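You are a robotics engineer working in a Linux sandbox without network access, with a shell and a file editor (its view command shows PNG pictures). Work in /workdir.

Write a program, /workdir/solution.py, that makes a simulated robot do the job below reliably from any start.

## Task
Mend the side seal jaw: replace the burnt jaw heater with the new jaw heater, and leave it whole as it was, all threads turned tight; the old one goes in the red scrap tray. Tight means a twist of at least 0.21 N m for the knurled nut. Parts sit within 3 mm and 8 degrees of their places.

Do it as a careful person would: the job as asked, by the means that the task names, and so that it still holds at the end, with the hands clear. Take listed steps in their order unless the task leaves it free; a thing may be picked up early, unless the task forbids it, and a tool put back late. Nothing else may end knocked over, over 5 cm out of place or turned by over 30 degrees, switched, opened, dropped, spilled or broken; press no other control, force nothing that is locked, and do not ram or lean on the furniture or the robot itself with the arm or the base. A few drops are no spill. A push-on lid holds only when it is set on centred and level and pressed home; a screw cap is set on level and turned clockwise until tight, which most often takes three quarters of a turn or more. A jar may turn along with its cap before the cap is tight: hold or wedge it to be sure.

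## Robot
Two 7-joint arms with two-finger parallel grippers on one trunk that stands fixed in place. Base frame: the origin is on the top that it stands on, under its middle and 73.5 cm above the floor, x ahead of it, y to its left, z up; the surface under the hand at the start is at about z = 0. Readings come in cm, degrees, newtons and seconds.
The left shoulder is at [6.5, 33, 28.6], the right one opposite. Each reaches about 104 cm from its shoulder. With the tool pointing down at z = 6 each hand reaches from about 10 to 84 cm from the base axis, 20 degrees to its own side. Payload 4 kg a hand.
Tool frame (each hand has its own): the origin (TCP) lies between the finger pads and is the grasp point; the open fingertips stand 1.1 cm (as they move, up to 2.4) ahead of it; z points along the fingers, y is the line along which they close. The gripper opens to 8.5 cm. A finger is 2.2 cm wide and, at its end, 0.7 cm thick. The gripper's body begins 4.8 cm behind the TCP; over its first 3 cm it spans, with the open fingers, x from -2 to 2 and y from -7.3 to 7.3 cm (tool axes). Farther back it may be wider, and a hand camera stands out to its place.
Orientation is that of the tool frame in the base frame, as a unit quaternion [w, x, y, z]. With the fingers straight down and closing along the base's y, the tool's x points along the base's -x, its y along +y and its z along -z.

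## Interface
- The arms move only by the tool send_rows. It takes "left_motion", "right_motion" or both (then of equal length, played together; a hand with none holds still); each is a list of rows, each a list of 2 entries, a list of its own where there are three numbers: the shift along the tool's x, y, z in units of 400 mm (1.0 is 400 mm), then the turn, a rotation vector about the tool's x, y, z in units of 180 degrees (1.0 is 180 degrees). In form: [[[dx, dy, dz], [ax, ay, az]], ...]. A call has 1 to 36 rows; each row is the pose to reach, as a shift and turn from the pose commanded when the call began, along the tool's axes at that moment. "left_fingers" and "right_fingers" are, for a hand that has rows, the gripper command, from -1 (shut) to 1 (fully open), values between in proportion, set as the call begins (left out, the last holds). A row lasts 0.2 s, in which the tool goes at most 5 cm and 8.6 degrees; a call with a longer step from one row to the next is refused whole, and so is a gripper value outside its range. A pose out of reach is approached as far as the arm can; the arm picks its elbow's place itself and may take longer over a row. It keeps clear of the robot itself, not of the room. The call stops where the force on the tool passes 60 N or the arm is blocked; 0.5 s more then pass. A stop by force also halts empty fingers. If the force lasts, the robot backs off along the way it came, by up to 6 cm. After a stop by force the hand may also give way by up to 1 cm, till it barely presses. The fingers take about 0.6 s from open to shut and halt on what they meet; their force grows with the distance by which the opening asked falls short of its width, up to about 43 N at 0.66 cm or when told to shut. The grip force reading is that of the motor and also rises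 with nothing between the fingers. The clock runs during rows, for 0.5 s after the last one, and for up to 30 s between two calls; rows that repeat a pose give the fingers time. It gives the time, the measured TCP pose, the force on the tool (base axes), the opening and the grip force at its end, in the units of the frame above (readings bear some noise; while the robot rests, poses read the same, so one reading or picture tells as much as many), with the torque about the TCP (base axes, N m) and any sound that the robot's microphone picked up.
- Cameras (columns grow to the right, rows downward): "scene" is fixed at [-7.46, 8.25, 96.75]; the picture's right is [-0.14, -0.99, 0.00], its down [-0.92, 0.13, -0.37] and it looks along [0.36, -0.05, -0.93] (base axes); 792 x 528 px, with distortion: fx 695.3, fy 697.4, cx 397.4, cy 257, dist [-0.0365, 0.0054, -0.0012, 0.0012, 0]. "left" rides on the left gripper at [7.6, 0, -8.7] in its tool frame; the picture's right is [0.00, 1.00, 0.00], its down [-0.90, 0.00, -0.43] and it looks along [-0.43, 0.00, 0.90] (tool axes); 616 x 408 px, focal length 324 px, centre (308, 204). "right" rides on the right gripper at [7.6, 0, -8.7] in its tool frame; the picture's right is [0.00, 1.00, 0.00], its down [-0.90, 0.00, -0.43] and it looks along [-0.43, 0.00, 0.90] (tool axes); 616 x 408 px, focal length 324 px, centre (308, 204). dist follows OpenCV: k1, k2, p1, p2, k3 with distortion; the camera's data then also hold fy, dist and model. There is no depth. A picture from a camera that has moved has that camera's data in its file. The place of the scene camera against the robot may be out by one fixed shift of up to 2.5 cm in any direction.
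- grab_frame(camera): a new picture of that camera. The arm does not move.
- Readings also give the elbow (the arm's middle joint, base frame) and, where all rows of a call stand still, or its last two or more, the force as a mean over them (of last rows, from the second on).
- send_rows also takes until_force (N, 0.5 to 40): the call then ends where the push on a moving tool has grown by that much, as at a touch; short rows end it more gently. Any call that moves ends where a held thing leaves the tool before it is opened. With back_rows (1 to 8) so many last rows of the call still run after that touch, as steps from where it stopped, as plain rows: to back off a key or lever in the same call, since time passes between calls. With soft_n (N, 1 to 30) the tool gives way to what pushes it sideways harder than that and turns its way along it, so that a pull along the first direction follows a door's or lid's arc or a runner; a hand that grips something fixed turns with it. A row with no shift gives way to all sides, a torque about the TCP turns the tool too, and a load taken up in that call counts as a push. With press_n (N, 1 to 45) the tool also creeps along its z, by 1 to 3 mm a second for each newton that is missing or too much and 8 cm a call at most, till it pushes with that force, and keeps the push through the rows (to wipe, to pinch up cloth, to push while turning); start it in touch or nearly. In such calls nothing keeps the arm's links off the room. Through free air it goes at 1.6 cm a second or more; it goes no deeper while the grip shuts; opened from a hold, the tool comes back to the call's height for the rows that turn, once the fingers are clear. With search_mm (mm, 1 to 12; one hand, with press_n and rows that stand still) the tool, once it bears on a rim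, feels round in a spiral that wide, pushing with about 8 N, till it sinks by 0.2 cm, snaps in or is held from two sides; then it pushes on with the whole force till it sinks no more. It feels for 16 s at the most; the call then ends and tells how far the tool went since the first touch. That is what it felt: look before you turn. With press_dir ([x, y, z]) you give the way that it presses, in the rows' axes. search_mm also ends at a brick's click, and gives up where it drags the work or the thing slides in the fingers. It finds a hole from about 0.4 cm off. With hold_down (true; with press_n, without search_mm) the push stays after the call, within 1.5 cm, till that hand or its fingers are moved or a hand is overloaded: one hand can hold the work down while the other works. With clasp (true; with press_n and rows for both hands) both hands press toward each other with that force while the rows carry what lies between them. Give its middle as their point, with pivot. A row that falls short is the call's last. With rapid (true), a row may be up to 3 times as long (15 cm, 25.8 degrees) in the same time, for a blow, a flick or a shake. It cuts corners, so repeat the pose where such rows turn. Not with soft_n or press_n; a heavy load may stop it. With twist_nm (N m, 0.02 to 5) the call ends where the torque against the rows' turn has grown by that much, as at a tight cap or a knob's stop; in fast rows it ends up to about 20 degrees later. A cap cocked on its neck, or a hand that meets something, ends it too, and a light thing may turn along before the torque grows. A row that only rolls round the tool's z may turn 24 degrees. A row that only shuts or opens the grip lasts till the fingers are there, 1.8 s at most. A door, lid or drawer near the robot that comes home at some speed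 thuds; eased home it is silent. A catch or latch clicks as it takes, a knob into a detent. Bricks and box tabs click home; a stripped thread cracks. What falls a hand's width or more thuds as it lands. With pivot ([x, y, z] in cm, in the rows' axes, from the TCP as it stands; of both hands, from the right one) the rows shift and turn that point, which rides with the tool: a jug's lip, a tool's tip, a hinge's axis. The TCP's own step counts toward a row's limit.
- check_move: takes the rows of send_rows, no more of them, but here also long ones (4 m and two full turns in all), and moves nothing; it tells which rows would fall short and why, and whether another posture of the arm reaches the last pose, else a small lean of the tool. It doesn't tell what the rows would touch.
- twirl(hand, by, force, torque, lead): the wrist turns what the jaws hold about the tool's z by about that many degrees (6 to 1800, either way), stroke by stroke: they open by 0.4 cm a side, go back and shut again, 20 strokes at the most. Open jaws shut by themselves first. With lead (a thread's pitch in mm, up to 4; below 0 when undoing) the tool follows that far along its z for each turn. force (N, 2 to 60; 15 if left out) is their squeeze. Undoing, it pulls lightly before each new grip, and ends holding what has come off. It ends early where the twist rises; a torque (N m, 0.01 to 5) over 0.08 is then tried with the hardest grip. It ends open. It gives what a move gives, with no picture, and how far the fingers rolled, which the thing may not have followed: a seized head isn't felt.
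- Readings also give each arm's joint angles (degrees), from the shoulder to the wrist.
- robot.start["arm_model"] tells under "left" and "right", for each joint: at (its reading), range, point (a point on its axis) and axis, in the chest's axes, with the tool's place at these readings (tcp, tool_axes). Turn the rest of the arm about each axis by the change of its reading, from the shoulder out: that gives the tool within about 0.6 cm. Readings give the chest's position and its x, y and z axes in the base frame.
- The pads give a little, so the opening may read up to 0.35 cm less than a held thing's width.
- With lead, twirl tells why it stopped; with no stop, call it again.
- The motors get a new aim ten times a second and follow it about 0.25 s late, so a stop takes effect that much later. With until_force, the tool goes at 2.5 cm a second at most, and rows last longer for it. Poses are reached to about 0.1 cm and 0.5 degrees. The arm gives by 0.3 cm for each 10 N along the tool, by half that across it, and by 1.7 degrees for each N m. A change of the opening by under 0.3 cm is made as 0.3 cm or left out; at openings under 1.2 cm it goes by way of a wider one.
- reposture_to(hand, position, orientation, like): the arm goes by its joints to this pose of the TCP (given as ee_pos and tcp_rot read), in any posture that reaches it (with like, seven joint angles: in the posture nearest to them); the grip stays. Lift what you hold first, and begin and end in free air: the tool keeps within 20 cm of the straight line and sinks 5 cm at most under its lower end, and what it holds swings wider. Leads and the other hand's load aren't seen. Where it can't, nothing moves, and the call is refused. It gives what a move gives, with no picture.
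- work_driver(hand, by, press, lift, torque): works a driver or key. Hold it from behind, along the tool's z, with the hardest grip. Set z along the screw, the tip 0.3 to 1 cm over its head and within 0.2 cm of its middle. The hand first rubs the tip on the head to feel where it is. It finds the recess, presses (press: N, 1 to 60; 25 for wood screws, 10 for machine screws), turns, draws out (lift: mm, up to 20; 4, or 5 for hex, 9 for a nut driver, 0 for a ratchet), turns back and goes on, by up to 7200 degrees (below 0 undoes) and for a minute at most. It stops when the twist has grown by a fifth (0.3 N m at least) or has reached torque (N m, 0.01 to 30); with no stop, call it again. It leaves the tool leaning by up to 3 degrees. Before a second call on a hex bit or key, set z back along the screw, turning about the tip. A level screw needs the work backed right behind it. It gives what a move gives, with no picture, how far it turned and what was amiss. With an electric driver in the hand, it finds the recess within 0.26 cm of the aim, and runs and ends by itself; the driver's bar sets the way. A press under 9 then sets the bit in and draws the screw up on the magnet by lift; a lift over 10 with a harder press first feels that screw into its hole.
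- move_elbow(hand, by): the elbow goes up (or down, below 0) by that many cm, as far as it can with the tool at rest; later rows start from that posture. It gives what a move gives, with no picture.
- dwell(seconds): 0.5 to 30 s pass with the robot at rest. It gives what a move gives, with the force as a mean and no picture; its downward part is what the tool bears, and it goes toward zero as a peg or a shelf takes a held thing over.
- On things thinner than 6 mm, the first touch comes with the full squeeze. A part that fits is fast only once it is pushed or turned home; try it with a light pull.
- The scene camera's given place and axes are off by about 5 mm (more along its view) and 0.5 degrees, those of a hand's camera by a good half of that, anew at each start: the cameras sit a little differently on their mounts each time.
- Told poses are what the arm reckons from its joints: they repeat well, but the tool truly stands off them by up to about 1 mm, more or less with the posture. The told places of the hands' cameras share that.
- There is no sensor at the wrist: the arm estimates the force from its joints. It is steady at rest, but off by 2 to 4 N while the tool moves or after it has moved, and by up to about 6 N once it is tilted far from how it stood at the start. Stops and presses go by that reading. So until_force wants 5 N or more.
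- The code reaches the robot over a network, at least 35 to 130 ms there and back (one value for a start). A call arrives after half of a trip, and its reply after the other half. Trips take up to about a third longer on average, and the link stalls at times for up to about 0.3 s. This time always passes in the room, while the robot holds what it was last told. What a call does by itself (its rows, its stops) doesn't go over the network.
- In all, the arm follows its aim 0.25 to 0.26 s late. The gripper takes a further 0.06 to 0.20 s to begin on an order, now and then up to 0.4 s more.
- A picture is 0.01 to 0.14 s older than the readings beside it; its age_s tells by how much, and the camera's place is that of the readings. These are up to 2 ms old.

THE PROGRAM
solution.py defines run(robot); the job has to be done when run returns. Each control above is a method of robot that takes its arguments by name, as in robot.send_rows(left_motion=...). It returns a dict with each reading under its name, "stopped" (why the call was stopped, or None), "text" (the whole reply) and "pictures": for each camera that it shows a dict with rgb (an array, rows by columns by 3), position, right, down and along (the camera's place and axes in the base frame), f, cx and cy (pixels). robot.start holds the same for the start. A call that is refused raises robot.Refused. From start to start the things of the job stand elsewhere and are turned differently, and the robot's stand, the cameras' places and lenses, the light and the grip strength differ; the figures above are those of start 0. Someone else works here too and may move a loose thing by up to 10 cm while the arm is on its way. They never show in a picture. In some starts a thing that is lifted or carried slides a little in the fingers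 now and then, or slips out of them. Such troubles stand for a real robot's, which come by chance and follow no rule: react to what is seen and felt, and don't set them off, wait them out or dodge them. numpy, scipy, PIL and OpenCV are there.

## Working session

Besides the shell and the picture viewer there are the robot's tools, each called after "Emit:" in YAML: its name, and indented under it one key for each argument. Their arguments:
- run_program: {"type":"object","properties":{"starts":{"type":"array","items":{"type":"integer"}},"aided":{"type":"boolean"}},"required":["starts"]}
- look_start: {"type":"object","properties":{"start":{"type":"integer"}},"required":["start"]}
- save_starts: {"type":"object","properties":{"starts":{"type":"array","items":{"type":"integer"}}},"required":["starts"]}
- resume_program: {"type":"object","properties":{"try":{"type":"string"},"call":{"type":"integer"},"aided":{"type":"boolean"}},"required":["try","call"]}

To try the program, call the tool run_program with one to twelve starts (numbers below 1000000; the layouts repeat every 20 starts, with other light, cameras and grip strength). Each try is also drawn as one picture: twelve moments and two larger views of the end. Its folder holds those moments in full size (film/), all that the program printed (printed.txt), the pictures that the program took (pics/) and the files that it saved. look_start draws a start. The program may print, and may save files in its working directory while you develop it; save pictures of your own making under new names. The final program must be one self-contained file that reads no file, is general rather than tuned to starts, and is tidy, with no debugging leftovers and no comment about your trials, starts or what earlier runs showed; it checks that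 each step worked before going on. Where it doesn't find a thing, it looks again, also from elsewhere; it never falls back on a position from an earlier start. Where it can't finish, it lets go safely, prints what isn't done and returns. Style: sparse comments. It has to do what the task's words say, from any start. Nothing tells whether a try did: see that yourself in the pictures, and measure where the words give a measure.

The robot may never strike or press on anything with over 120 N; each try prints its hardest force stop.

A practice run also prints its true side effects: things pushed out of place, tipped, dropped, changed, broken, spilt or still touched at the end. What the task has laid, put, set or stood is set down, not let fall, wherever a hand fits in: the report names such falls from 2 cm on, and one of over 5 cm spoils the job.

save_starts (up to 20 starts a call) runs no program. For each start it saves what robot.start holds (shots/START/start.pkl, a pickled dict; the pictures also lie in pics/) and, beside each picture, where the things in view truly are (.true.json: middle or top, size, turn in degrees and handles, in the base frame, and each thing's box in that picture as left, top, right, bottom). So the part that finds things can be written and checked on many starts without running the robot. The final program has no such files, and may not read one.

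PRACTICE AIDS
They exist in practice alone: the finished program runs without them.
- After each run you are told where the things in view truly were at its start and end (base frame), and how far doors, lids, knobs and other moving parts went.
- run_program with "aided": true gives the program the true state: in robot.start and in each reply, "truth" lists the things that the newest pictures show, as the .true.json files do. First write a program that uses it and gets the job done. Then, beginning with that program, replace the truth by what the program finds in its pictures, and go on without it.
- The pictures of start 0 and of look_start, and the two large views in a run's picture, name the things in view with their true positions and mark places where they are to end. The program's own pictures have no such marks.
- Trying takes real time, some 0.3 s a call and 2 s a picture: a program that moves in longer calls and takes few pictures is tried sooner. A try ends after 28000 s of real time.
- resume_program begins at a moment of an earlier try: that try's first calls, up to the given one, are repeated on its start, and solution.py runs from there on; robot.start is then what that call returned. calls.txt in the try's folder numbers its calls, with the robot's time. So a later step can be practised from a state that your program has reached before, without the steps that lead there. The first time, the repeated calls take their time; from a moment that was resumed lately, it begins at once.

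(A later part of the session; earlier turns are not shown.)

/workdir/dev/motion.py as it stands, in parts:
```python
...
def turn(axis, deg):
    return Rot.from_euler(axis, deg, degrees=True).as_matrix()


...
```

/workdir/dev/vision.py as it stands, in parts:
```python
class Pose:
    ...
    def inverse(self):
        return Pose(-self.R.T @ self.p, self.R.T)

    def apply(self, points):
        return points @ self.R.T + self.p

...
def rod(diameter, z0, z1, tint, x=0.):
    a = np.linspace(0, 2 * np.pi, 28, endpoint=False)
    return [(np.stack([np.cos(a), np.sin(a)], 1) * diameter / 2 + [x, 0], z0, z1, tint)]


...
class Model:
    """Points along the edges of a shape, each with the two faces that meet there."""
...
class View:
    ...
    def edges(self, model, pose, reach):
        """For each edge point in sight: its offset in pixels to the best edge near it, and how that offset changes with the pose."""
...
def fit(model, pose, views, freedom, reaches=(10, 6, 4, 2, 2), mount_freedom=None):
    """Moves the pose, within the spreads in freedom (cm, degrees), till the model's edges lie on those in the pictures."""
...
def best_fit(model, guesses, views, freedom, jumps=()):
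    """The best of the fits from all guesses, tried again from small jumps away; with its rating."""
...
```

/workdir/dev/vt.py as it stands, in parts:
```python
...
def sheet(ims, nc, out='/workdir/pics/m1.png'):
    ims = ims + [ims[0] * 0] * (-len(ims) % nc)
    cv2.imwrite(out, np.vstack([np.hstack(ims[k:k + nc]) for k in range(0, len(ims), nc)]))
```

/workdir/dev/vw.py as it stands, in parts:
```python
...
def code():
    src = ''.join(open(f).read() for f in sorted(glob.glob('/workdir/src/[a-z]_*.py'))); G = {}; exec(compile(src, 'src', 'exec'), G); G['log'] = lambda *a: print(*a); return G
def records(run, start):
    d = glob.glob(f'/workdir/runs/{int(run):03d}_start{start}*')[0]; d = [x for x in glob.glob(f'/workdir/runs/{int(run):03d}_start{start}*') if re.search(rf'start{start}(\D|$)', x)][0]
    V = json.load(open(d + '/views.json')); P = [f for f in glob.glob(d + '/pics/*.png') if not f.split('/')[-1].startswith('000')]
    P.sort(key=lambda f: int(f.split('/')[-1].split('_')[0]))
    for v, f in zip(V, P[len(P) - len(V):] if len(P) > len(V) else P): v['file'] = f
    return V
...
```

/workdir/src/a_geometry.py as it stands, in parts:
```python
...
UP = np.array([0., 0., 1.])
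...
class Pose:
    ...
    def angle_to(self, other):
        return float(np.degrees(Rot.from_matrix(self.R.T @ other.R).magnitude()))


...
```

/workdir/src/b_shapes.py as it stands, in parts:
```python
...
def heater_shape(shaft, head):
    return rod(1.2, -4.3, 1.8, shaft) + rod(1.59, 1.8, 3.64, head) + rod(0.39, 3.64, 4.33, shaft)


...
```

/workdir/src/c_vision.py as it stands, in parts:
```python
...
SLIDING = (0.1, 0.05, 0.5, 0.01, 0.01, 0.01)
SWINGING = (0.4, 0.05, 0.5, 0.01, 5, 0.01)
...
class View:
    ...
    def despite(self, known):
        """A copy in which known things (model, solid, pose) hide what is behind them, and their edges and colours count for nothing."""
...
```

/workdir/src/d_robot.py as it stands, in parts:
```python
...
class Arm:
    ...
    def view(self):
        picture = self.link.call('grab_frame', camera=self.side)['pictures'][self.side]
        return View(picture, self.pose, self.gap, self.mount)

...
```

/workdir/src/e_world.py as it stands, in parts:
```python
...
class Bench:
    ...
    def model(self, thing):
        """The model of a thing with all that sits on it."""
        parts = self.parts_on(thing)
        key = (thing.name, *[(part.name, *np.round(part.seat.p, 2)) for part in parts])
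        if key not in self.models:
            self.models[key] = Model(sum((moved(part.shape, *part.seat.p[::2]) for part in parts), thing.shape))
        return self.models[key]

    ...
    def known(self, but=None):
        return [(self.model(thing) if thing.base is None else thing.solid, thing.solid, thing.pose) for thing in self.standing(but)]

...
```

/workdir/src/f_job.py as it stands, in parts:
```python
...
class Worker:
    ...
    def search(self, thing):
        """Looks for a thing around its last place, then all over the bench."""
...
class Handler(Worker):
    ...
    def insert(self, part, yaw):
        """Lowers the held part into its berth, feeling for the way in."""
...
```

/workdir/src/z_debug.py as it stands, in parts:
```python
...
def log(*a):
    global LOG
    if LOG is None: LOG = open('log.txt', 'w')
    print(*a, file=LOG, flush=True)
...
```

View /tmp/m.png

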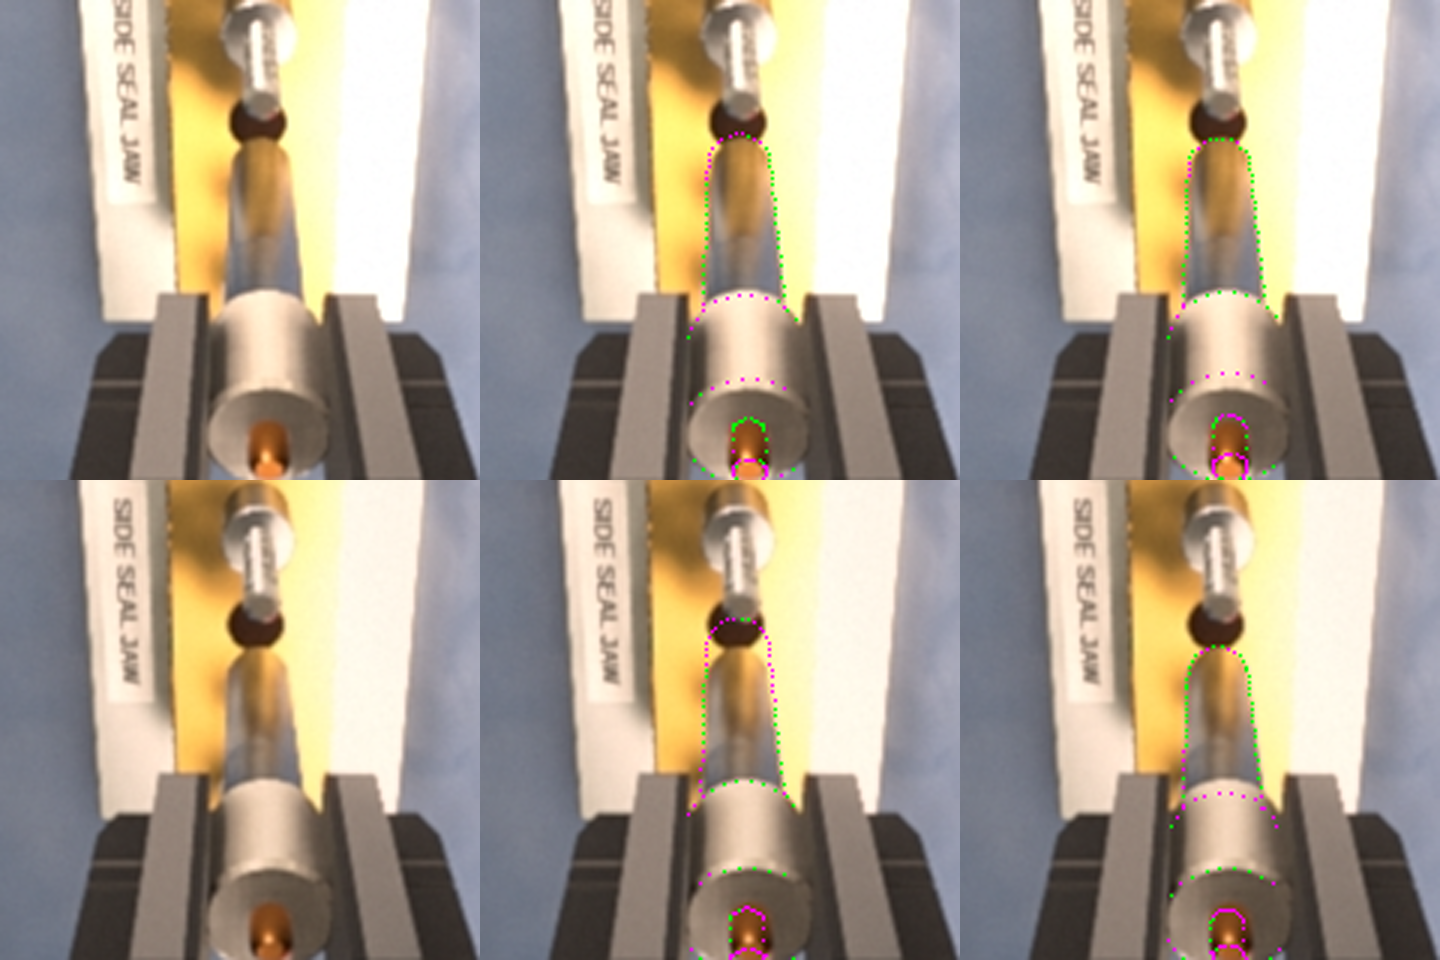

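```bash
cd /workdir && cat > dev/t34.py <<'EOF'
import sys,re,glob,zlib,pickle; sys.path.insert(0,'dev'); import vw, numpy as np, cv2
G=vw.code(); globals().update({k:G[k] for k in 'Pose Model turn best_fit heater_shape SLIDING SWINGING UP rating'.split()})
class Rb: start=dict(clock=0)
for st in (216,201,204,207,213,215,219,224,227,244):
    L=open(f'runs/025_start{st}/log.txt').read().splitlines(); R=vw.records(25,st)
    c=[re.search(r'call (\d+)',l)[1] for l in L if l.startswith('STEP fit the new')][0]
    job=G['Mender'](Rb); G['thaw'](job,pickle.loads(zlib.decompress(open(f'runs/025_start{st}/state_{c}.pkl','rb').read())))
    k=[int(L[i-1].split()[-1]) for i,l in enumerate(L) if l.startswith('hold new') and float(l.split()[5][:-1])>14][0]
    job.new.lost=True; model=job.bench.model(job.new)
    v=vw.view(G,R[k]); tool=v.tool; v=v.despite(job.bench.known())
    true=min((tool.inverse().apply(np.array(t['centre'])) for t in R[k]['truth'] if t['name']=='jaw heater'),key=np.linalg.norm,default=np.zeros(3))
    for wrong in (0,10,-10):
        seat=Pose([0,0,1.7])*Pose(R=turn('y',wrong))*Pose([0,0,2.8],turn('x',180)); slid=[Pose(seat.p+z*UP,seat.R) for z in (0,-0.4,0.4,0.8,1.2)]
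        F=[best_fit(model,[tool*g for g in slid],[v],SLIDING,axes=tool.R)]+[best_fit(model,[tool*Pose(R=turn('y',a))*g for g in slid[::2]],[v],SWINGING,axes=tool.R) for a in (0,7,-7,15,-15)]
        print(st,f'{wrong:3}',np.round(true[::2],2),' | '.join(f"{s:.2f} x{(g:=tool.inverse()*p).p[0]:5.2f} z{g.p[2]:.1f} a{np.degrees(g.R[0,2]):3.0f}" for p,s in F))
EOF
python3 dev/t34.py
```

```text
216   0 [-0.13  4.47] 0.35 x 0.02 z4.5 a  0 | 0.44 x-0.42 z5.0 a -1 | 0.37 x 0.17 z4.7 a -7 | 0.45 x-0.50 z5.1 a -2 | 0.36 x 0.35 z4.4 a -6 | 0.12 x-1.61 z5.5 a 12
216  10 [-0.13  4.47] 0.29 x 0.48 z4.5 a-10 | 0.46 x 0.09 z4.9 a -8 | 0.34 x 0.31 z4.4 a -6 | 0.45 x-0.43 z5.0 a -2 | 0.19 x 1.13 z4.0 a-25 | 0.45 x-0.48 z5.1 a -2
216 -10 [-0.13  4.47] 0.36 x-0.45 z4.3 a 10 | 0.44 x 0.02 z4.4 a  2 | 0.45 x 0.05 z4.4 a  2 | 0.40 x-0.03 z4.5 a  1 | 0.36 x 0.32 z5.8 a  1 | 0.21 x-1.54 z4.4 a 24
201   0 [0.02 4.66] 0.52 x 0.05 z4.7 a -0 | 0.53 x 0.05 z4.7 a -0 | 0.47 x 0.33 z4.8 a -7 | 0.55 x 0.07 z4.7 a -0 | 0.47 x 0.37 z4.7 a -7 | 0.27 x-1.57 z5.7 a 12
201  10 [0.02 4.66] 0.41 x 0.45 z4.8 a-10 | 0.49 x 0.32 z4.8 a -7 | 0.48 x 0.32 z4.8 a -7 | 0.52 x 0.04 z4.7 a -0 | 0.48 x 0.36 z4.7 a -7 | 0.46 x-0.09 z4.9 a -1
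201 -10 [0.02 4.66] 0.29 x-0.49 z4.6 a 10 | 0.48 x 0.14 z4.6 a  0 | 0.53 x 0.07 z4.7 a -0 | 0.48 x-0.08 z4.9 a -1 | 0.44 x 0.39 z4.7 a -6 | 0.27 x-1.59 z4.7 a 24
204   0 [-0.05  4.42] 0.49 x 0.00 z4.4 a  0 | 0.46 x 0.06 z4.3 a  1 | 0.38 x 0.29 z4.5 a -7 | 0.46 x 0.08 z4.3 a  1 | 0.38 x 0.33 z4.4 a -7 | 0.23 x-1.12 z4.8 a 13
204  10 [-0.05  4.42] 0.36 x 0.43 z4.5 a-10 | 0.39 x 0.28 z4.5 a -7 | 0.40 x 0.32 z4.5 a -8 | 0.46 x 0.09 z4.3 a  1 | 0.23 x 1.19 z4.6 a-22 | 0.48 x 0.03 z4.4 a  1
204 -10 [-0.05  4.42] 0.23 x-0.47 z4.3 a 10 | 0.29 x-0.09 z5.8 a  6 | 0.47 x 0.11 z4.2 a  1 | 0.31 x-0.23 z5.0 a  0 | 0.38 x 0.28 z4.5 a -7 | 0.30 x-1.53 z4.5 a 22
207   0 [-0.06  4.38] 0.49 x 0.07 z4.3 a  0 | 0.50 x 0.03 z4.3 a  1 | 0.42 x 0.31 z4.5 a -8 | 0.50 x 0.02 z4.3 a  1 | 0.42 x 0.36 z4.4 a -8 | 0.25 x-1.29 z4.9 a 14
207  10 [-0.06  4.38] 0.37 x 0.43 z4.5 a-10 | 0.42 x 0.33 z4.5 a -8 | 0.43 x 0.32 z4.5 a -8 | 0.49 x 0.07 z4.3 a  1 | 0.28 x 1.44 z4.3 a-23 | 0.49 x-0.07 z4.5 a  1
207 -10 [-0.06  4.38] 0.29 x-0.50 z4.3 a 10 | 0.32 x-0.01 z4.1 a  6 | 0.49 x 0.09 z4.2 a  1 | 0.49 x-0.04 z4.4 a  1 | 0.42 x 0.33 z4.5 a -8 | 0.27 x-2.19 z5.0 a 25
213   0 [-0.01  4.4 ] 0.43 x 0.04 z4.5 a  0 | 0.46 x 0.09 z4.4 a  1 | 0.38 x 0.31 z4.5 a -7 | 0.42 x-0.30 z4.8 a -1 | 0.38 x 0.38 z4.5 a -8 | 0.19 x-1.28 z5.1 a 12
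213  10 [-0.01  4.4 ] 0.33 x 0.46 z4.5 a-10 | 0.39 x 0.32 z4.5 a -7 | 0.39 x 0.34 z4.5 a -7 | 0.41 x-0.27 z4.8 a -2 | 0.27 x 1.19 z4.2 a-26 | 0.43 x-0.39 z4.9 a -1
213 -10 [-0.01  4.4 ] 0.29 x-0.52 z4.8 a 10 | 0.31 x-0.59 z4.7 a  6 | 0.45 x 0.10 z4.3 a  1 | 0.43 x-0.10 z4.7 a  1 | 0.38 x 0.35 z4.5 a -7 | 0.17 x-1.63 z4.5 a 23
215   0 [-0.09  4.44] 0.48 x-0.01 z4.4 a -0 | 0.46 x 0.06 z4.3 a  1 | 0.46 x 0.13 z4.4 a -2 | 0.45 x 0.04 z4.3 a  1 | 0.51 x 0.27 z4.5 a -8 | 0.38 x-0.15 z4.6 a  0
215  10 [-0.09  4.44] 0.36 x 0.39 z4.5 a-10 | 0.52 x 0.22 z4.6 a -7 | 0.51 x 0.26 z4.5 a -8 | 0.45 x 0.09 z4.4 a -2 | 0.19 x 1.41 z4.4 a-24 | 0.47 x 0.07 z4.4 a -1
215 -10 [-0.09  4.44] 0.35 x-0.47 z4.3 a 10 | 0.43 x 0.02 z4.2 a  2 | 0.47 x 0.06 z4.3 a  1 | 0.45 x 0.03 z4.3 a  1 | 0.46 x 0.08 z4.2 a  1 | 0.30 x-1.49 z4.3 a 24
219   0 [0.05 4.39] 0.45 x-0.02 z4.5 a  0 | 0.49 x 0.15 z4.3 a  1 | 0.44 x 0.41 z4.4 a -7 | 0.47 x 0.05 z4.4 a  1 | 0.44 x 0.43 z4.4 a -7 | 0.41 x-0.30 z5.0 a -1
219  10 [0.05 4.39] 0.36 x 0.48 z4.5 a-10 | 0.44 x 0.41 z4.4 a -7 | 0.44 x 0.41 z4.4 a -7 | 0.49 x 0.08 z4.4 a  1 | 0.43 x 0.12 z4.9 a -8 | 0.47 x 0.02 z4.5 a  1
219 -10 [0.05 4.39] 0.27 x-0.45 z4.4 a 10 | 0.47 x 0.15 z4.3 a  2 | 0.48 x 0.19 z4.2 a  2 | 0.36 x 0.09 z4.0 a  8 | 0.44 x 0.42 z4.4 a -7 | 0.35 x-2.06 z5.3 a 20
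224   0 [-0.08  4.45] 0.46 x-0.07 z4.5 a  0 | 0.46 x 0.06 z4.3 a  1 | 0.43 x 0.27 z4.4 a -6 | 0.46 x 0.03 z4.3 a  1 | 0.44 x 0.29 z4.4 a -6 | 0.32 x-0.01 z4.5 a  1
224  10 [-0.08  4.45] 0.33 x 0.44 z4.5 a-10 | 0.45 x 0.27 z4.4 a -6 | 0.41 x 0.27 z4.4 a -6 | 0.46 x 0.05 z4.3 a  1 | 0.26 x 1.06 z4.3 a-24 | 0.46 x 0.03 z4.4 a  1
224 -10 [-0.08  4.45] 0.21 x-0.47 z4.3 a 10 | 0.35 x 0.01 z3.5 a 14 | 0.46 x 0.06 z4.3 a  1 | 0.30 x-0.97 z4.1 a 20 | 0.44 x 0.31 z4.4 a -5 | 0.30 x-1.54 z4.4 a 23
227   0 [-0.15  4.43] 0.45 x 0.01 z4.4 a  0 | 0.48 x-0.02 z4.4 a  1 | 0.48 x 0.12 z4.6 a -7 | 0.48 x-0.05 z4.4 a  1 | 0.48 x 0.16 z4.6 a -7 | 0.27 x-0.97 z4.4 a 16
227  10 [-0.15  4.43] 0.34 x 0.39 z4.5 a-10 | 0.48 x-0.04 z4.4 a  1 | 0.48 x 0.14 z4.6 a -7 | 0.48 x 0.10 z4.6 a -7 | 0.48 x 0.15 z4.6 a -7 | 0.48 x-0.06 z4.4 a  1
227 -10 [-0.15  4.43] 0.25 x-0.51 z4.3 a 10 | 0.50 x-0.03 z4.4 a  1 | 0.50 x-0.01 z4.3 a  1 | 0.28 x-1.02 z4.1 a 20 | 0.48 x 0.15 z4.6 a -6 | 0.25 x-2.28 z5.0 a 25
244   0 [0.01 4.36] 0.42 x-0.01 z4.4 a -0 | 0.45 x-0.12 z4.5 a  1 | 0.43 x-0.11 z4.5 a  1 | 0.44 x-0.18 z4.6 a  0 | 0.45 x 0.25 z4.4 a -6 | 0.41 x-0.24 z4.7 a  0
244  10 [0.01 4.36] 0.34 x 0.43 z4.4 a-10 | 0.45 x 0.24 z4.4 a -6 | 0.45 x 0.24 z4.4 a -6 | 0.44 x 0.20 z4.5 a -6 | 0.13 x 1.55 z4.1 a-24 | 0.45 x-0.25 z4.7 a -0
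244 -10 [0.01 4.36] 0.27 x-0.46 z4.2 a 10 | 0.24 x-0.16 z5.7 a  7 | 0.47 x 0.07 z4.2 a  2 | 0.28 x-0.68 z4.0 a 17 | 0.51 x-0.07 z4.4 a  1 | 0.25 x-1.70 z5.5 a 28
```

```bash
cd /workdir && cat > dev/t35.py <<'EOF'
import sys,re,glob,zlib,pickle; sys.path.insert(0,'dev'); import vw, numpy as np, cv2
G=vw.code(); globals().update({k:G[k] for k in 'Pose Model turn best_fit fit heater_shape SLIDING SWINGING UP rating rod'.split()})
D=[]; ims=[]
for st in (216,201,204,207,213,215,219,224,227,244):
    L=open(f'runs/025_start{st}/log.txt').read().splitlines(); R=vw.records(25,st)
    for key,cond in (('hold new',lambda l: float(l.split()[5][:-1])>14),('shows new',lambda l:'holder' in l)):
        k=[int(L[i-1].split()[-1]) for i,l in enumerate(L) if l.startswith(key) and cond(l)][0]
        v=vw.view(G,R[k]); t=min((np.array(t['centre']) for t in R[k]['truth'] if t['name']=='jaw heater'),key=lambda p:np.linalg.norm(p-v.tool.p))
        D.append((v,Pose(t)))
        if st in (201,215,227): ims.append(v.raw[160:320,268:348])
vw.sheet(ims,3.5,6)
def shape(P): return rod(1.2,P[0],P[1],'steel')+rod(P[6],P[1],P[2],'white')+rod(P[3],P[2],P[4],'white')+rod(P[7],P[4],P[5],'steel')
def score(sh):
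    m=Model(sh); out=[]; errs=[]
    for v,p in D:
        q=fit(m,p,[v],(0.07,0.07,0.04,0.3,0.3,0.01),(4,3,2,2)); e=v.edges(m,q,1.5)
        out.append((e['weight']*np.exp(-(e['offset']/1.)**2)).sum()/e['weight'].sum()); errs.append(v.tool.R.T@(q.p-p.p))
    return np.mean(out),np.round(np.mean(errs,0),2)
print('now',score(heater_shape('steel','white')))
P=np.array([-4.3,1.8,3.5,1.38,3.62,4.33,1.59,0.39]); best=score(shape(P)); print(best)
for step in (0.12,0.06,0.06,0.03):
    for k in range(8):
        for s in (1,-1):
            Q=P.copy(); Q[k]+=s*step
            if Q[4]<=Q[2] or Q[3]>=Q[6]: continue
            r=score(shape(Q))
            if r[0]>best[0]: P,best=Q,r; break
    print(np.round(P,2),best)
EOF
timeout 550 python3 dev/t35.py
```

```text
now (np.float64(0.4963592602542993), array([0.05, 0.  , 0.01]))
(np.float64(0.4077072170178533), array([-0.04,  0.  , -0.02]))
[-4.18  1.68  3.38  1.38  3.74  4.21  1.59  0.51] (np.float64(0.4769552654148548), array([0.03, 0.  , 0.01]))
[-4.12  1.74  3.44  1.44  3.74  4.15  1.65  0.51] (np.float64(0.5270022821494355), array([0.02, 0.  , 0.02]))
[-4.12  1.74  3.5   1.44  3.74  4.15  1.59  0.51] (np.float64(0.5415919271746963), array([0.05, 0.  , 0.01]))
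[-4.09  1.71  3.53  1.47  3.74  4.15  1.59  0.51] (np.float64(0.5562836651553873), array([0.04, 0.  , 0.01]))
```

View /tmp/m.png

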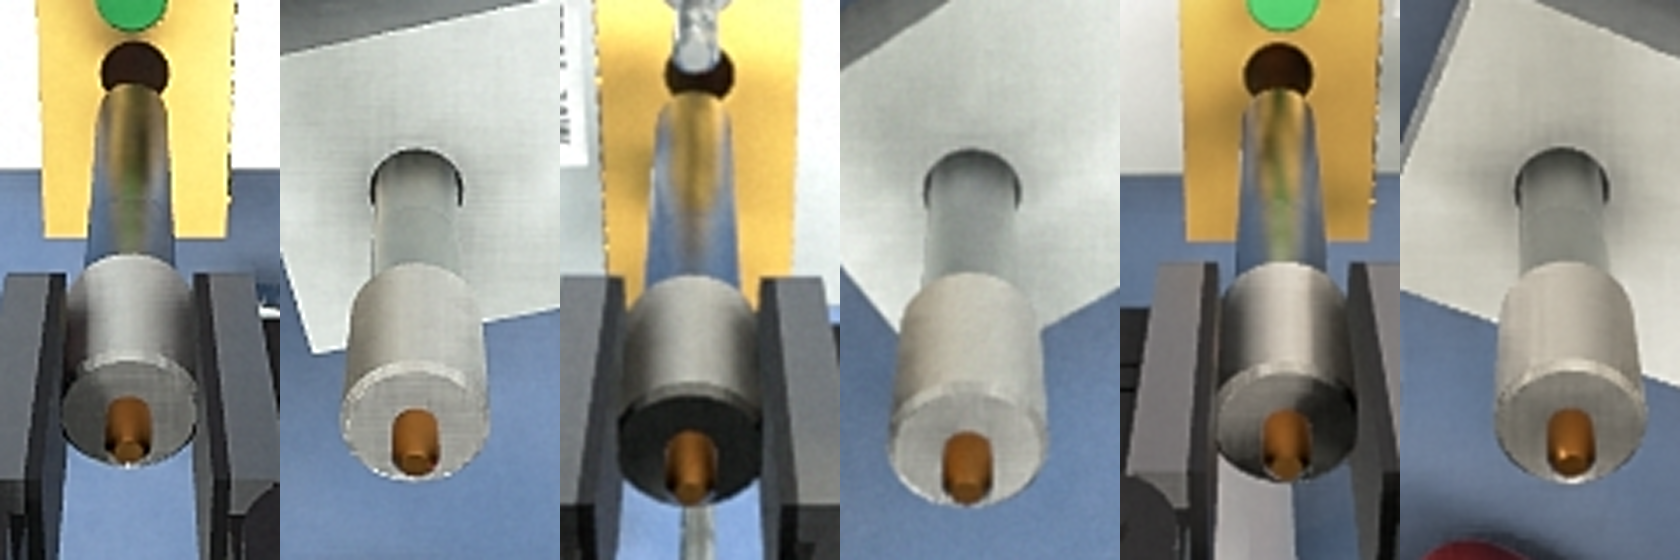

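```bash
cd /workdir && cat > dev/t36.py <<'EOF'
import sys,re,glob,zlib,pickle; sys.path.insert(0,'dev'); import vw, numpy as np, cv2
G=vw.code(); globals().update({k:G[k] for k in 'Pose Model turn best_fit heater_shape SLIDING SWINGING UP rating rod'.split()})
class Rb: start=dict(clock=0)
M=dict(A=rod(1.2,-4.3,1.8,'steel')+rod(1.59,1.8,3.64,'white')+rod(0.39,3.64,4.33,'steel'),
 B=rod(0.8,-4.3,-4.1,'steel')+rod(1.2,-4.1,1.72,'steel')+rod(1.57,1.72,3.76,'white')+rod(0.5,3.76,4.15,'steel'),
 C=rod(0.8,-4.3,-4.1,'steel')+rod(1.2,-4.1,1.72,'steel')+rod(1.59,1.72,3.55,'white')+rod(1.47,3.55,3.74,'white')+rod(0.5,3.74,4.15,'steel'))
D=[]
for st in (216,201,204,207,213,215,219,224,227,244):
    L=open(f'runs/025_start{st}/log.txt').read().splitlines(); R=vw.records(25,st)
    c=[re.search(r'call (\d+)',l)[1] for l in L if l.startswith('STEP fit the new')][0]
    job=G['Mender'](Rb); G['thaw'](job,pickle.loads(zlib.decompress(open(f'runs/025_start{st}/state_{c}.pkl','rb').read())))
    k=[int(L[i-1].split()[-1]) for i,l in enumerate(L) if l.startswith('hold new') and float(l.split()[5][:-1])>14][0]
    job.new.lost=True
    v=vw.view(G,R[k]); tool=v.tool; v=v.despite(job.bench.known())
    D.append((v,tool,min((tool.inverse().apply(np.array(t['centre'])) for t in R[k]['truth'] if t['name']=='jaw heater'),key=np.linalg.norm)))
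for name,sh in M.items():
    model=Model(sh)
    for wrong in (0,10,-10):
        res={r:[] for r in ((0.08,0),(0.05,0.005),(0.03,0.005))}; S=[]
        for v,tool,true in D:
            seat=Pose([0,0,1.7])*Pose(R=turn('y',wrong))*Pose([0,0,2.8],turn('x',180)); slid=[Pose(seat.p+z*UP,seat.R) for z in (0,-0.4,0.4,0.8,1.2)]
            F=[best_fit(model,[tool*g for g in slid],[v],SLIDING,axes=tool.R)]+[best_fit(model,[tool*Pose(R=turn('y',a))*g for g in slid[::2]],[v],SWINGING,axes=tool.R) for a in (0,7,-7,15,-15)]
            S.append(round(F[0][1],2))
            for (a,b) in res:
                p=max(F,key=lambda f:f[1]-(0 if f is F[0] else a+b*f[0].angle_to(tool*seat)))[0]; g=tool.inverse()*p
                res[a,b].append(f"{np.degrees(g.R[0,2]):3.0f}/{g.p[2]-true[2]:4.1f}")
        print(name,wrong,S)
        for r in res: print('    ',r,' '.join(res[r]))
EOF
timeout 550 python3 dev/t36.py
```

```text
A 0 [0.35, 0.52, 0.49, 0.49, 0.43, 0.48, 0.45, 0.46, 0.45, 0.42]
     (0.08, 0)  -2/ 0.6  -0/ 0.0   0/ 0.0   0/-0.0   0/ 0.1  -0/-0.0   0/ 0.1   0/ 0.0   0/-0.1  -0/ 0.0
     (0.05, 0.005)  -2/ 0.6  -0/ 0.0   0/ 0.0   0/-0.0   0/ 0.1  -0/-0.0   0/ 0.1   0/ 0.0   0/-0.1  -0/ 0.0
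     (0.03, 0.005)  -2/ 0.6  -0/ 0.0   0/ 0.0   0/-0.0   0/ 0.1  -0/-0.0   1/-0.1   0/ 0.0   1/-0.0  -0/ 0.0
A 10 [0.29, 0.41, 0.36, 0.37, 0.33, 0.36, 0.36, 0.33, 0.34, 0.34]
     (0.08, 0)  -8/ 0.4  -0/ 0.1   1/-0.0   1/-0.1  -1/ 0.5  -7/ 0.1   1/-0.0   1/-0.1   1/-0.0  -6/ 0.1
     (0.05, 0.005)  -8/ 0.4  -7/ 0.1   1/-0.0   1/-0.1  -1/ 0.5  -7/ 0.1   1/-0.0  -6/-0.0  -7/ 0.2  -6/ 0.1
     (0.03, 0.005)  -8/ 0.4  -7/ 0.1   1/-0.0   1/-0.1  -1/ 0.5  -7/ 0.1   1/-0.0  -6/-0.0  -7/ 0.2  -6/ 0.1
A -10 [0.36, 0.29, 0.23, 0.29, 0.29, 0.35, 0.27, 0.21, 0.25, 0.27]
     (0.08, 0)   2/-0.1  -0/ 0.0   1/-0.2   1/ 0.0   1/-0.1   1/-0.2   2/-0.2   1/-0.2   1/-0.1   1/ 0.1
     (0.05, 0.005)  10/-0.2  -0/ 0.0   1/-0.2   1/ 0.0   1/-0.1   1/-0.2   2/-0.2   1/-0.2   1/-0.1   1/ 0.1
     (0.03, 0.005)   2/-0.1  -0/ 0.0   1/-0.2   1/ 0.0   1/-0.1   1/-0.2   2/-0.2   1/-0.2   1/-0.1   1/ 0.1
B 0 [0.39, 0.48, 0.45, 0.42, 0.4, 0.5, 0.46, 0.48, 0.46, 0.48]
     (0.08, 0)  -2/ 0.6  -0/ 0.2  -0/ 0.1   0/ 0.1  -0/ 0.2   0/ 0.2  -0/ 0.2  -0/ 0.1   0/ 0.1   0/ 0.2
     (0.05, 0.005)  -2/ 0.6  -0/ 0.2  -0/ 0.1   0/ 0.1  -0/ 0.2   0/ 0.2  -0/ 0.2  -0/ 0.1   0/ 0.1   0/ 0.2
     (0.03, 0.005)  -2/ 0.6  -0/ 0.2  -0/ 0.1   0/ 0.1  -1/ 0.4   0/ 0.2  -1/ 0.5  -1/ 0.3   0/ 0.1   0/ 0.2
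B 10 [0.27, 0.44, 0.4, 0.37, 0.34, 0.34, 0.54, 0.39, 0.36, 0.35]
     (0.08, 0)  -2/ 0.6  -7/ 0.2 -10/ 0.1 -10/ 0.2  -1/ 0.7  -0/ 0.2 -10/ 0.5  -1/ 0.3  -7/ 0.3  -6/ 0.1
     (0.05, 0.005)  -2/ 0.6  -7/ 0.2 -10/ 0.1 -10/ 0.2  -4/ 0.4  -6/ 0.4 -10/ 0.5  -8/ 0.5  -9/ 0.8  -6/ 0.1
     (0.03, 0.005)  -2/ 0.6  -7/ 0.2 -10/ 0.1  -1/ 0.5  -4/ 0.4  -6/ 0.4 -10/ 0.5  -8/ 0.5  -9/ 0.8  -6/ 0.1
B -10 [0.19, 0.37, 0.34, 0.26, 0.25, 0.33, 0.29, 0.28, 0.3, 0.34]
     (0.08, 0)  -1/ 0.4  -7/ 0.1  -1/ 0.2  -0/ 0.2  -4/ 0.4   0/ 0.2  -1/ 0.5  -0/ 0.2  -6/ 0.1  -6/ 0.1
     (0.05, 0.005)  -1/ 0.4  -1/ 0.3  -1/ 0.2  -0/ 0.2  -4/ 0.4   0/ 0.2  -1/ 0.5  -0/ 0.2  -6/ 0.1  -6/ 0.1
     (0.03, 0.005)  -1/ 0.4  -1/ 0.3  -1/ 0.2  -0/ 0.2  -4/ 0.4   0/ 0.2  -1/ 0.5  -0/ 0.2  -6/ 0.1  -6/ 0.1
C 0 [0.45, 0.45, 0.46, 0.41, 0.43, 0.5, 0.48, 0.48, 0.43, 0.52]
     (0.08, 0)  -0/ 0.0  -0/ 0.1  -0/-0.1  -0/ 0.1  -0/ 0.1  -0/ 0.0  -0/ 0.1  -0/-0.0  -0/ 0.0   0/ 0.0
     (0.05, 0.005)  -0/ 0.0  -1/ 0.2  -0/-0.1  -0/ 0.1  -0/ 0.1  -0/ 0.0  -0/ 0.1  -0/-0.0  -0/ 0.0   0/ 0.0
     (0.03, 0.005)  -0/ 0.0  -1/ 0.2  -0/-0.1  -0/ 0.1  -0/ 0.1  -0/ 0.0  -0/ 0.1  -0/-0.0  -0/ 0.0   0/ 0.0
C 10 [0.31, 0.43, 0.36, 0.37, 0.32, 0.38, 0.42, 0.39, 0.37, 0.33]
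     (0.08, 0)  -9/ 0.4  -1/ 0.1  -1/ 0.2 -10/ 0.1  -9/ 0.4  -9/ 0.4 -10/ 0.2  -1/ 0.2 -10/ 0.1   0/ 0.0
     (0.05, 0.005)  -9/ 0.4  -9/ 0.5  -1/ 0.2 -10/ 0.1  -9/ 0.4  -9/ 0.4 -10/ 0.2  -8/ 0.3 -10/ 0.1  -8/ 0.6
     (0.03, 0.005)  -9/ 0.4  -9/ 0.5  -1/ 0.2 -10/ 0.1  -9/ 0.4  -9/ 0.4  -9/ 0.3  -8/ 0.3 -10/ 0.1  -8/ 0.6
C -10 [0.22, 0.3, 0.26, 0.28, 0.25, 0.26, 0.28, 0.23, 0.26, 0.3]
     (0.08, 0)  -7/ 0.3  -1/ 0.1  -1/ 0.1  -0/ 0.2  -0/ 0.1  -1/ 0.1  -0/ 0.2  -0/ 0.1  -6/-0.1   0/ 0.0
     (0.05, 0.005)  -0/ 0.1  -1/ 0.1  -1/ 0.1  -0/ 0.2  -0/ 0.1  -1/ 0.1  -0/ 0.1  -0/ 0.1  -1/ 0.2   0/ 0.0
     (0.03, 0.005)  -0/ 0.1  -1/ 0.1  -1/ 0.1  -0/ 0.2  -0/ 0.1  -1/ 0.1  -0/ 0.1  -0/ 0.1  -1/ 0.2   0/ 0.0
```

```bash
cd /workdir && ls && wc -l src/*.py && cat src/d_robot.py
```

```text
build.py
dev
old
pics
runs
shots
solution.py
src
start0
  105 src/a_geometry.py
  134 src/b_shapes.py
  224 src/c_vision.py
  145 src/d_robot.py
  140 src/e_world.py
  500 src/f_job.py
  269 src/g_mend.py
   87 src/z_debug.py
 1604 total
# ---------------------------------------------------------------- the robot

class Link:
    """Passes calls on to the robot, keeps the newest readings and limits how long the job may go on."""

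    def __init__(self, robot):
        self.robot, self.state, self.calls = robot, dict(robot.start), 0
        self.max_clock, self.max_calls = self.state['clock'] + 3000., 2500

    def call(self, name, **args):
        self.calls += 1
        if self.calls > self.max_calls or self.state['clock'] > self.max_clock:
            raise GiveUp('it is taking too long')
        try:
            reply = getattr(self.robot, name)(**args)
        except self.robot.Refused as why:
            raise Failed(f'refused: {why}') from None
        self.state.update(reply)
        trace(self, name, args, reply)  #dbg
        return reply


class Arm:
    UPPER, FORE, WRIST = 42.08, 31.43, 30.95

    def __init__(self, link, side):
        self.link, self.side, self.mount, self.used, self.missed = link, side, Pose(), False, []
        self.sign = 1 if side == 'left' else -1
        self.shoulder = np.array([6., 33. * self.sign, 28.6])

    def reading(self, name):
        return self.link.state[f'{self.side}_{name}']

    @property
    def pose(self):
        return Pose(self.reading('ee_pos'), Rot.from_quat(np.roll(self.reading('tcp_rot'), -1)).as_matrix())

    @property
    def gap(self):
        return self.reading('finger_gap')

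    @property
    def wound_up(self):
        """Whether joints have wandered toward their limits, or the wrist has bent over backward."""
        q = np.array(self.reading('joint angles'))
        return np.abs(q[[0, 2, 4]]).max() > 130 or q[5] < -30

    def posture(self, tool):
        """Joint angles with the elbow up, and the distance from shoulder to wrist."""
        w = tool.p - self.WRIST * tool.R[:, 2] - self.shoulder
        d = np.linalg.norm(w)
        q4 = np.arccos(np.clip((d * d - self.UPPER ** 2 - self.FORE ** 2) / (2 * self.UPPER * self.FORE), -1, 1))
        q2 = np.arccos(w[2] / d) - np.arctan2(self.FORE * np.sin(q4), self.UPPER + self.FORE * np.cos(q4))
        q1, q2, q4 = bearing(w), np.degrees(q2), np.degrees(q4)
        M = (turn('z', q1) @ turn('y', q2 + q4)).T @ tool.R @ np.diag([-1., -1., 1.])
        q5, q6, q7 = bearing(M[:, 2]), np.degrees(np.arccos(np.clip(M[2, 2], -1, 1))), bearing([-M[2, 0], M[2, 1]])
        return np.array([-self.sign * q1, q2, 0., q4, self.sign * q5, q6, self.sign * q7]), d

    def margin(self, tool):
        """How far a pose lies inside the arm's reach, off the other arm and off poses that it has fallen short of, roughly in cm."""
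        q, d = self.posture(tool)
        reach = min(d - 24.8, 73. - d, (112 - q[5]) / 4, (q[5] - 4) / 2, (165 - abs(q[6])) / 6, (130 - abs(q[4])) / 6)
        camera = apart(tool.p + 10.2 * tool.R[:, 0] - 10 * tool.R[:, 2], self.shoulder * [1, -1, 1]) - 8
        return min(reach, camera, *(np.linalg.norm(tool.p - pose.p) / 5 + tool.angle_to(pose) / 10 - 1 for pose in self.missed))

    def elbow(self, tool):
        q = self.posture(tool)[0]
        return self.shoulder + turn('z', -self.sign * q[0]) @ turn('y', q[1]) @ (self.UPPER * UP)

    def forearm(self, tool):
        """Points under the forearm, in the tool frame."""
        line = np.linspace(tool.p - self.WRIST * tool.R[:, 2], self.elbow(tool), 8)
        return tool.inverse().apply(np.vstack(line[:, None] + disc([0, 0], 4.5, 4.5) - 5 * UP))

    def easy_yaw(self, p):
        """The yaw at which the last joint is in mid range."""
        return bearing(p - self.shoulder) + 180

    def ease(self, p):
        return self.margin(down(p, self.easy_yaw(p)))

    def stations(self):
        """High places from which the arm sees its side of the bench."""
        return [at_height(self.shoulder + radius * heading(self.sign * angle), 36) for radius, angle in ((42, -25), (56, -25), (56, 10), (42, 25))]

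    def view(self):
        picture = self.link.call('grab_frame', camera=self.side)['pictures'][self.side]
        return View(picture, self.pose, self.gap, self.mount)

    def send(self, rows, gap=None, **options):
        """Plays rows of shifts and turns; returns why it stopped, if it did."""
        rows = [[[float(v) / 40 for v in shift], [float(v) / 180 for v in twist]] for shift, twist in rows]
        if gap is not None:
            options[f'{self.side}_fingers'] = float(np.clip(gap / 4.25 - 1, -1, 1))
        return self.link.call('send_rows', **{f'{self.side}_motion': rows}, **options)['stopped']

    def follow(self, poses, step=3., gap=None, **options):
        """Goes through the poses along straight lines."""
        rows = []
        for a, b in zip([self.pose] + poses, poses):
            twist = Rot.from_matrix(a.R.T @ b.R).as_rotvec()
            n = int(max(np.linalg.norm(b.p - a.p) / step, a.angle_to(b) / 7.8)) + 1
            rows += [a.nudged(np.r_[a.R.T @ (b.p - a.p), twist] * t) for t in np.arange(1, n + 1) / n]
        for k in range(0, len(rows), 36):
            steps = [self.pose.inverse() * row for row in rows[k:k + 36]]
            stop = self.send([(s.p, Rot.from_matrix(s.R).as_rotvec(degrees=True)) for s in steps], gap, **options)
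            if stop:
                return stop
        return None

    def route(self, goal):
        """Poses from here to the goal that keep off the shoulder and the trunk and turn the way that the last joint allows."""
        ends = (self.pose, goal)
        (yaw0, pitch0), (yaw1, pitch1) = map(yaw_pitch, ends)
        a, b = wrap(yaw0 - self.easy_yaw(ends[0].p)), wrap(yaw1 - self.easy_yaw(goal.p))
        swing = abs(wrap(self.easy_yaw(goal.p) - self.easy_yaw(ends[0].p)))
        n = int(max(apart(goal.p, ends[0].p) / 2.8, np.hypot(abs(b - a) + swing, pitch1 - pitch0) / 7.5)) + 1
        poses = []
        for t in np.arange(n + 1) / n:
            p = ends[0].p + (goal.p - ends[0].p) * t
            for centre, radius in ((self.shoulder, 28), (0, 17)):
                p = kept_off(p, centre, min(radius, *(apart(end.p, centre) for end in ends)))
            poses.append(down(p, self.easy_yaw(p) + a + (b - a) * t, pitch0 + (pitch1 - pitch0) * t))
        return poses

    def repose(self, tool):
        self.link.call('reposture_to', hand=self.side, position=[float(v) for v in tool.p],
                       orientation=[float(v) for v in np.roll(Rot.from_matrix(tool.R).as_quat(), 1)],
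                       like=[float(v) for v in self.posture(tool)[0]])

    def lift_elbow(self):
        sag = float(self.elbow(self.pose)[2] - self.reading('elbow')[2])
        if sag > 4:
            with contextlib.suppress(Failed):
                self.link.call('move_elbow', hand=self.side, by=sag)

    def fingers(self, gap):
        return self.send([STILL], gap)

    def roll(self, deg, sink=0., gap=None):
        """Turns about the tool's axis, clockwise seen from above; the fingers move first."""
        n = int(abs(deg) / 23.5) + 1
        return self.send([STILL] + [([0, 0, sink * t], [0, 0, deg * t]) for t in np.arange(1, n + 1) / n], gap)
```

```bash
cd /workdir && cat src/e_world.py
```

```text
# ---------------------------------------------------------------- what is known about the bench

class Thing:
    """Its seat is its pose on its base, which is another thing or an arm; with no base, in the robot's frame."""
    round, rests, turns = False, (np.eye(3),), (0,)

    def __init__(self, name, shape, solid=None):
        self.name, self.shape, self.solid = name, shape, Model(solid or shape)
        self.base, self.seat, self.level, self.lost = None, None, True, False

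    @property
    def pose(self):
        return self.seat if self.base is None else self.base.pose * self.seat

    def seats(self):
        return []

    def resting(self, R):
        """The pose in which it lies on the table at the origin, turned by R."""
        return Pose(-min((corners(prism) @ R[2]).min() for prism in self.shape) * UP, R)


class Part(Thing):
    """A thing to handle. Its axis is the long one, or the one it is round about; holds are places along that.

    Home is its pose on the jaw; on the way there it first meets the jaw entry cm higher up.
    """

    def __init__(self, name, shape, axis, holds, rests, jaw, home, entry):
        super().__init__(name, shape)
        self.axis, self.round, self.holds, self.rests = axis, axis == 2, holds, rests
        self.base, self.seat, self.jaw, self.home, self.entry = jaw, home, jaw, home, entry
        self.other_seats, self.jammed, self.fell, self.tries = [], False, False, 0

    @property
    def berth(self):
        return self.home

    def seats(self):
        return [(self.jaw, self.berth)] + self.other_seats

    def turns_needed(self, pose):
        """Quarter turns from this pose to upright."""
        if pose.R[2, 2] > 0.7:
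            return 0
        return 1 if (abs(pose.R[2, self.axis]) < 0.7) == self.round else 2


class Nut(Part):
    """It takes so many strokes of the wrist over the length of the thread; engaged counts those that it is on by."""
    STROKES, THREAD = 15, 0.6
    engaged = STROKES

    @property
    def berth(self):
        return self.home.raised(self.THREAD * (1 - self.engaged / self.STROKES))


class Bench:
    """A plan of the bench: where bare table has been seen, where something unknown stands, and how high the known things are."""
    CELL, CORNER, SIZE, TALL = 0.5, np.array([-30., -85.]), (280, 360), 27.

    def __init__(self, things):
        self.things, self.models = things, {}
        self.cells = np.concatenate([np.moveaxis(np.indices(self.SIZE), 0, -1) * self.CELL + self.CORNER, np.zeros(self.SIZE + (1,))], -1)
        self.bare, self.covered = np.zeros(self.SIZE, np.uint8), np.zeros(self.SIZE, np.uint8)
        self.robot = (apart(self.cells, 0) < 9) | (apart(np.abs(self.cells), np.array([6, 33, 0])) < 7.5)

    def parts_on(self, base):
        return [thing for thing in self.things if thing.base is base]

    def model(self, thing):
        """The model of a thing with all that sits on it."""
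        parts = self.parts_on(thing)
        key = (thing.name, *[(part.name, *np.round(part.seat.p, 2)) for part in parts])
        if key not in self.models:
            self.models[key] = Model(sum((moved(part.shape, *part.seat.p[::2]) for part in parts), thing.shape))
        return self.models[key]

    def prisms_of(self, part):
        """Which prisms are the part's in the model of its base."""
        if part.base is None:
            return None
        before = itertools.takewhile(lambda other: other is not part, self.parts_on(part.base))
        return len(part.base.shape) + sum(len(other.shape) for other in before) + np.arange(len(part.shape))

    def standing(self, but=None):
        return [thing for thing in self.things if but not in (thing, thing.base or thing) and not thing.lost and not isinstance(thing.base, Arm)]

    def known(self, but=None):
        return [(self.model(thing) if thing.base is None else thing.solid, thing.solid, thing.pose) for thing in self.standing(but)]

    def absorb(self, view):
        known = np.zeros_like(view.clear)
        for thing in self.standing():
            known |= view.outline(thing.shape, thing.pose)
        uv, usable = view.pixels(self.cells), 1 - grown(known | 1 - view.clear, 8)
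        self.bare |= sample(view.clear * (1 - view.thing), uv) > 0.8
        self.covered |= sample(usable * view.thing * (view.tints['green'] < 0.7), uv) > 0.8

    def at(self, plan, points):
        index = np.clip(np.round((points[..., :2] - self.CORNER) / self.CELL).astype(int), 0, np.array(self.SIZE) - 1)
        return plan[index[..., 0], index[..., 1]]

    def heights(self, slack=0., but=None):
        unknown = cv2.morphologyEx(self.covered & 1 - self.bare, cv2.MORPH_CLOSE, np.ones((5, 5), np.uint8))
        plan = np.maximum(cv2.morphologyEx(unknown, cv2.MORPH_OPEN, np.ones((9, 9), np.uint8)), self.robot).astype(np.float32) * self.TALL
        for thing in self.standing(but):
            for prism in thing.solid.shape:
                points, mask = thing.pose.apply(corners(prism)), np.zeros(self.SIZE, np.uint8)
                hull = cv2.convexHull(np.round((points[:, 1::-1] - self.CORNER[::-1]) / self.CELL * 16).astype(np.int32))
                plan = np.maximum(plan, cv2.fillConvexPoly(mask, hull, 1, shift=4) * np.float32(points[:, 2].max()))
        return grown(plan, int(round(slack / self.CELL)))

    def lowest(self, heights, points, tool):
        """The least height of the TCP at which these points of the tool frame clear the heights."""
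        points = tool.apply(points)
        return float((self.at(heights, points) - points[:, 2]).max() + tool.p[2])

    def room(self):
        """How far each cell is from anything but bare table."""
        bare = cv2.morphologyEx(self.bare, cv2.MORPH_CLOSE, np.ones((7, 7), np.uint8)) & (self.heights() == 0) & (self.cells[..., 0] > 6)
        return cv2.distanceTransform(bare, cv2.DIST_L2, 5) * self.CELL

    def places(self, thing, centre, radius, step):
        """Points on which a thing could lie."""
        points = disc(centre, radius, step)
        if isinstance(thing, Part):
            table = cv2.erode(cv2.morphologyEx(self.bare, cv2.MORPH_CLOSE, np.ones((51, 51), np.uint8)), np.ones((7, 7), np.uint8))
            points = points[(self.at(table, points) > 0) & (points[:, 0] > 2)]
            points[:, 2] = self.at(self.heights(but=thing), points)
        return points[points[:, 2] < 14]

    def fits_in(self, part, pose):
        """Whether a part could be there without sinking into the table or into another thing."""
        points = pose.raised(0.3).apply(self.model(part).points)
        sunk = [points[:, 2] < -0.1] + [thing.solid.contains(thing.pose.inverse().apply(points)) for thing in self.standing(part)]
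        return np.any(sunk, 0).mean() < 0.15
```

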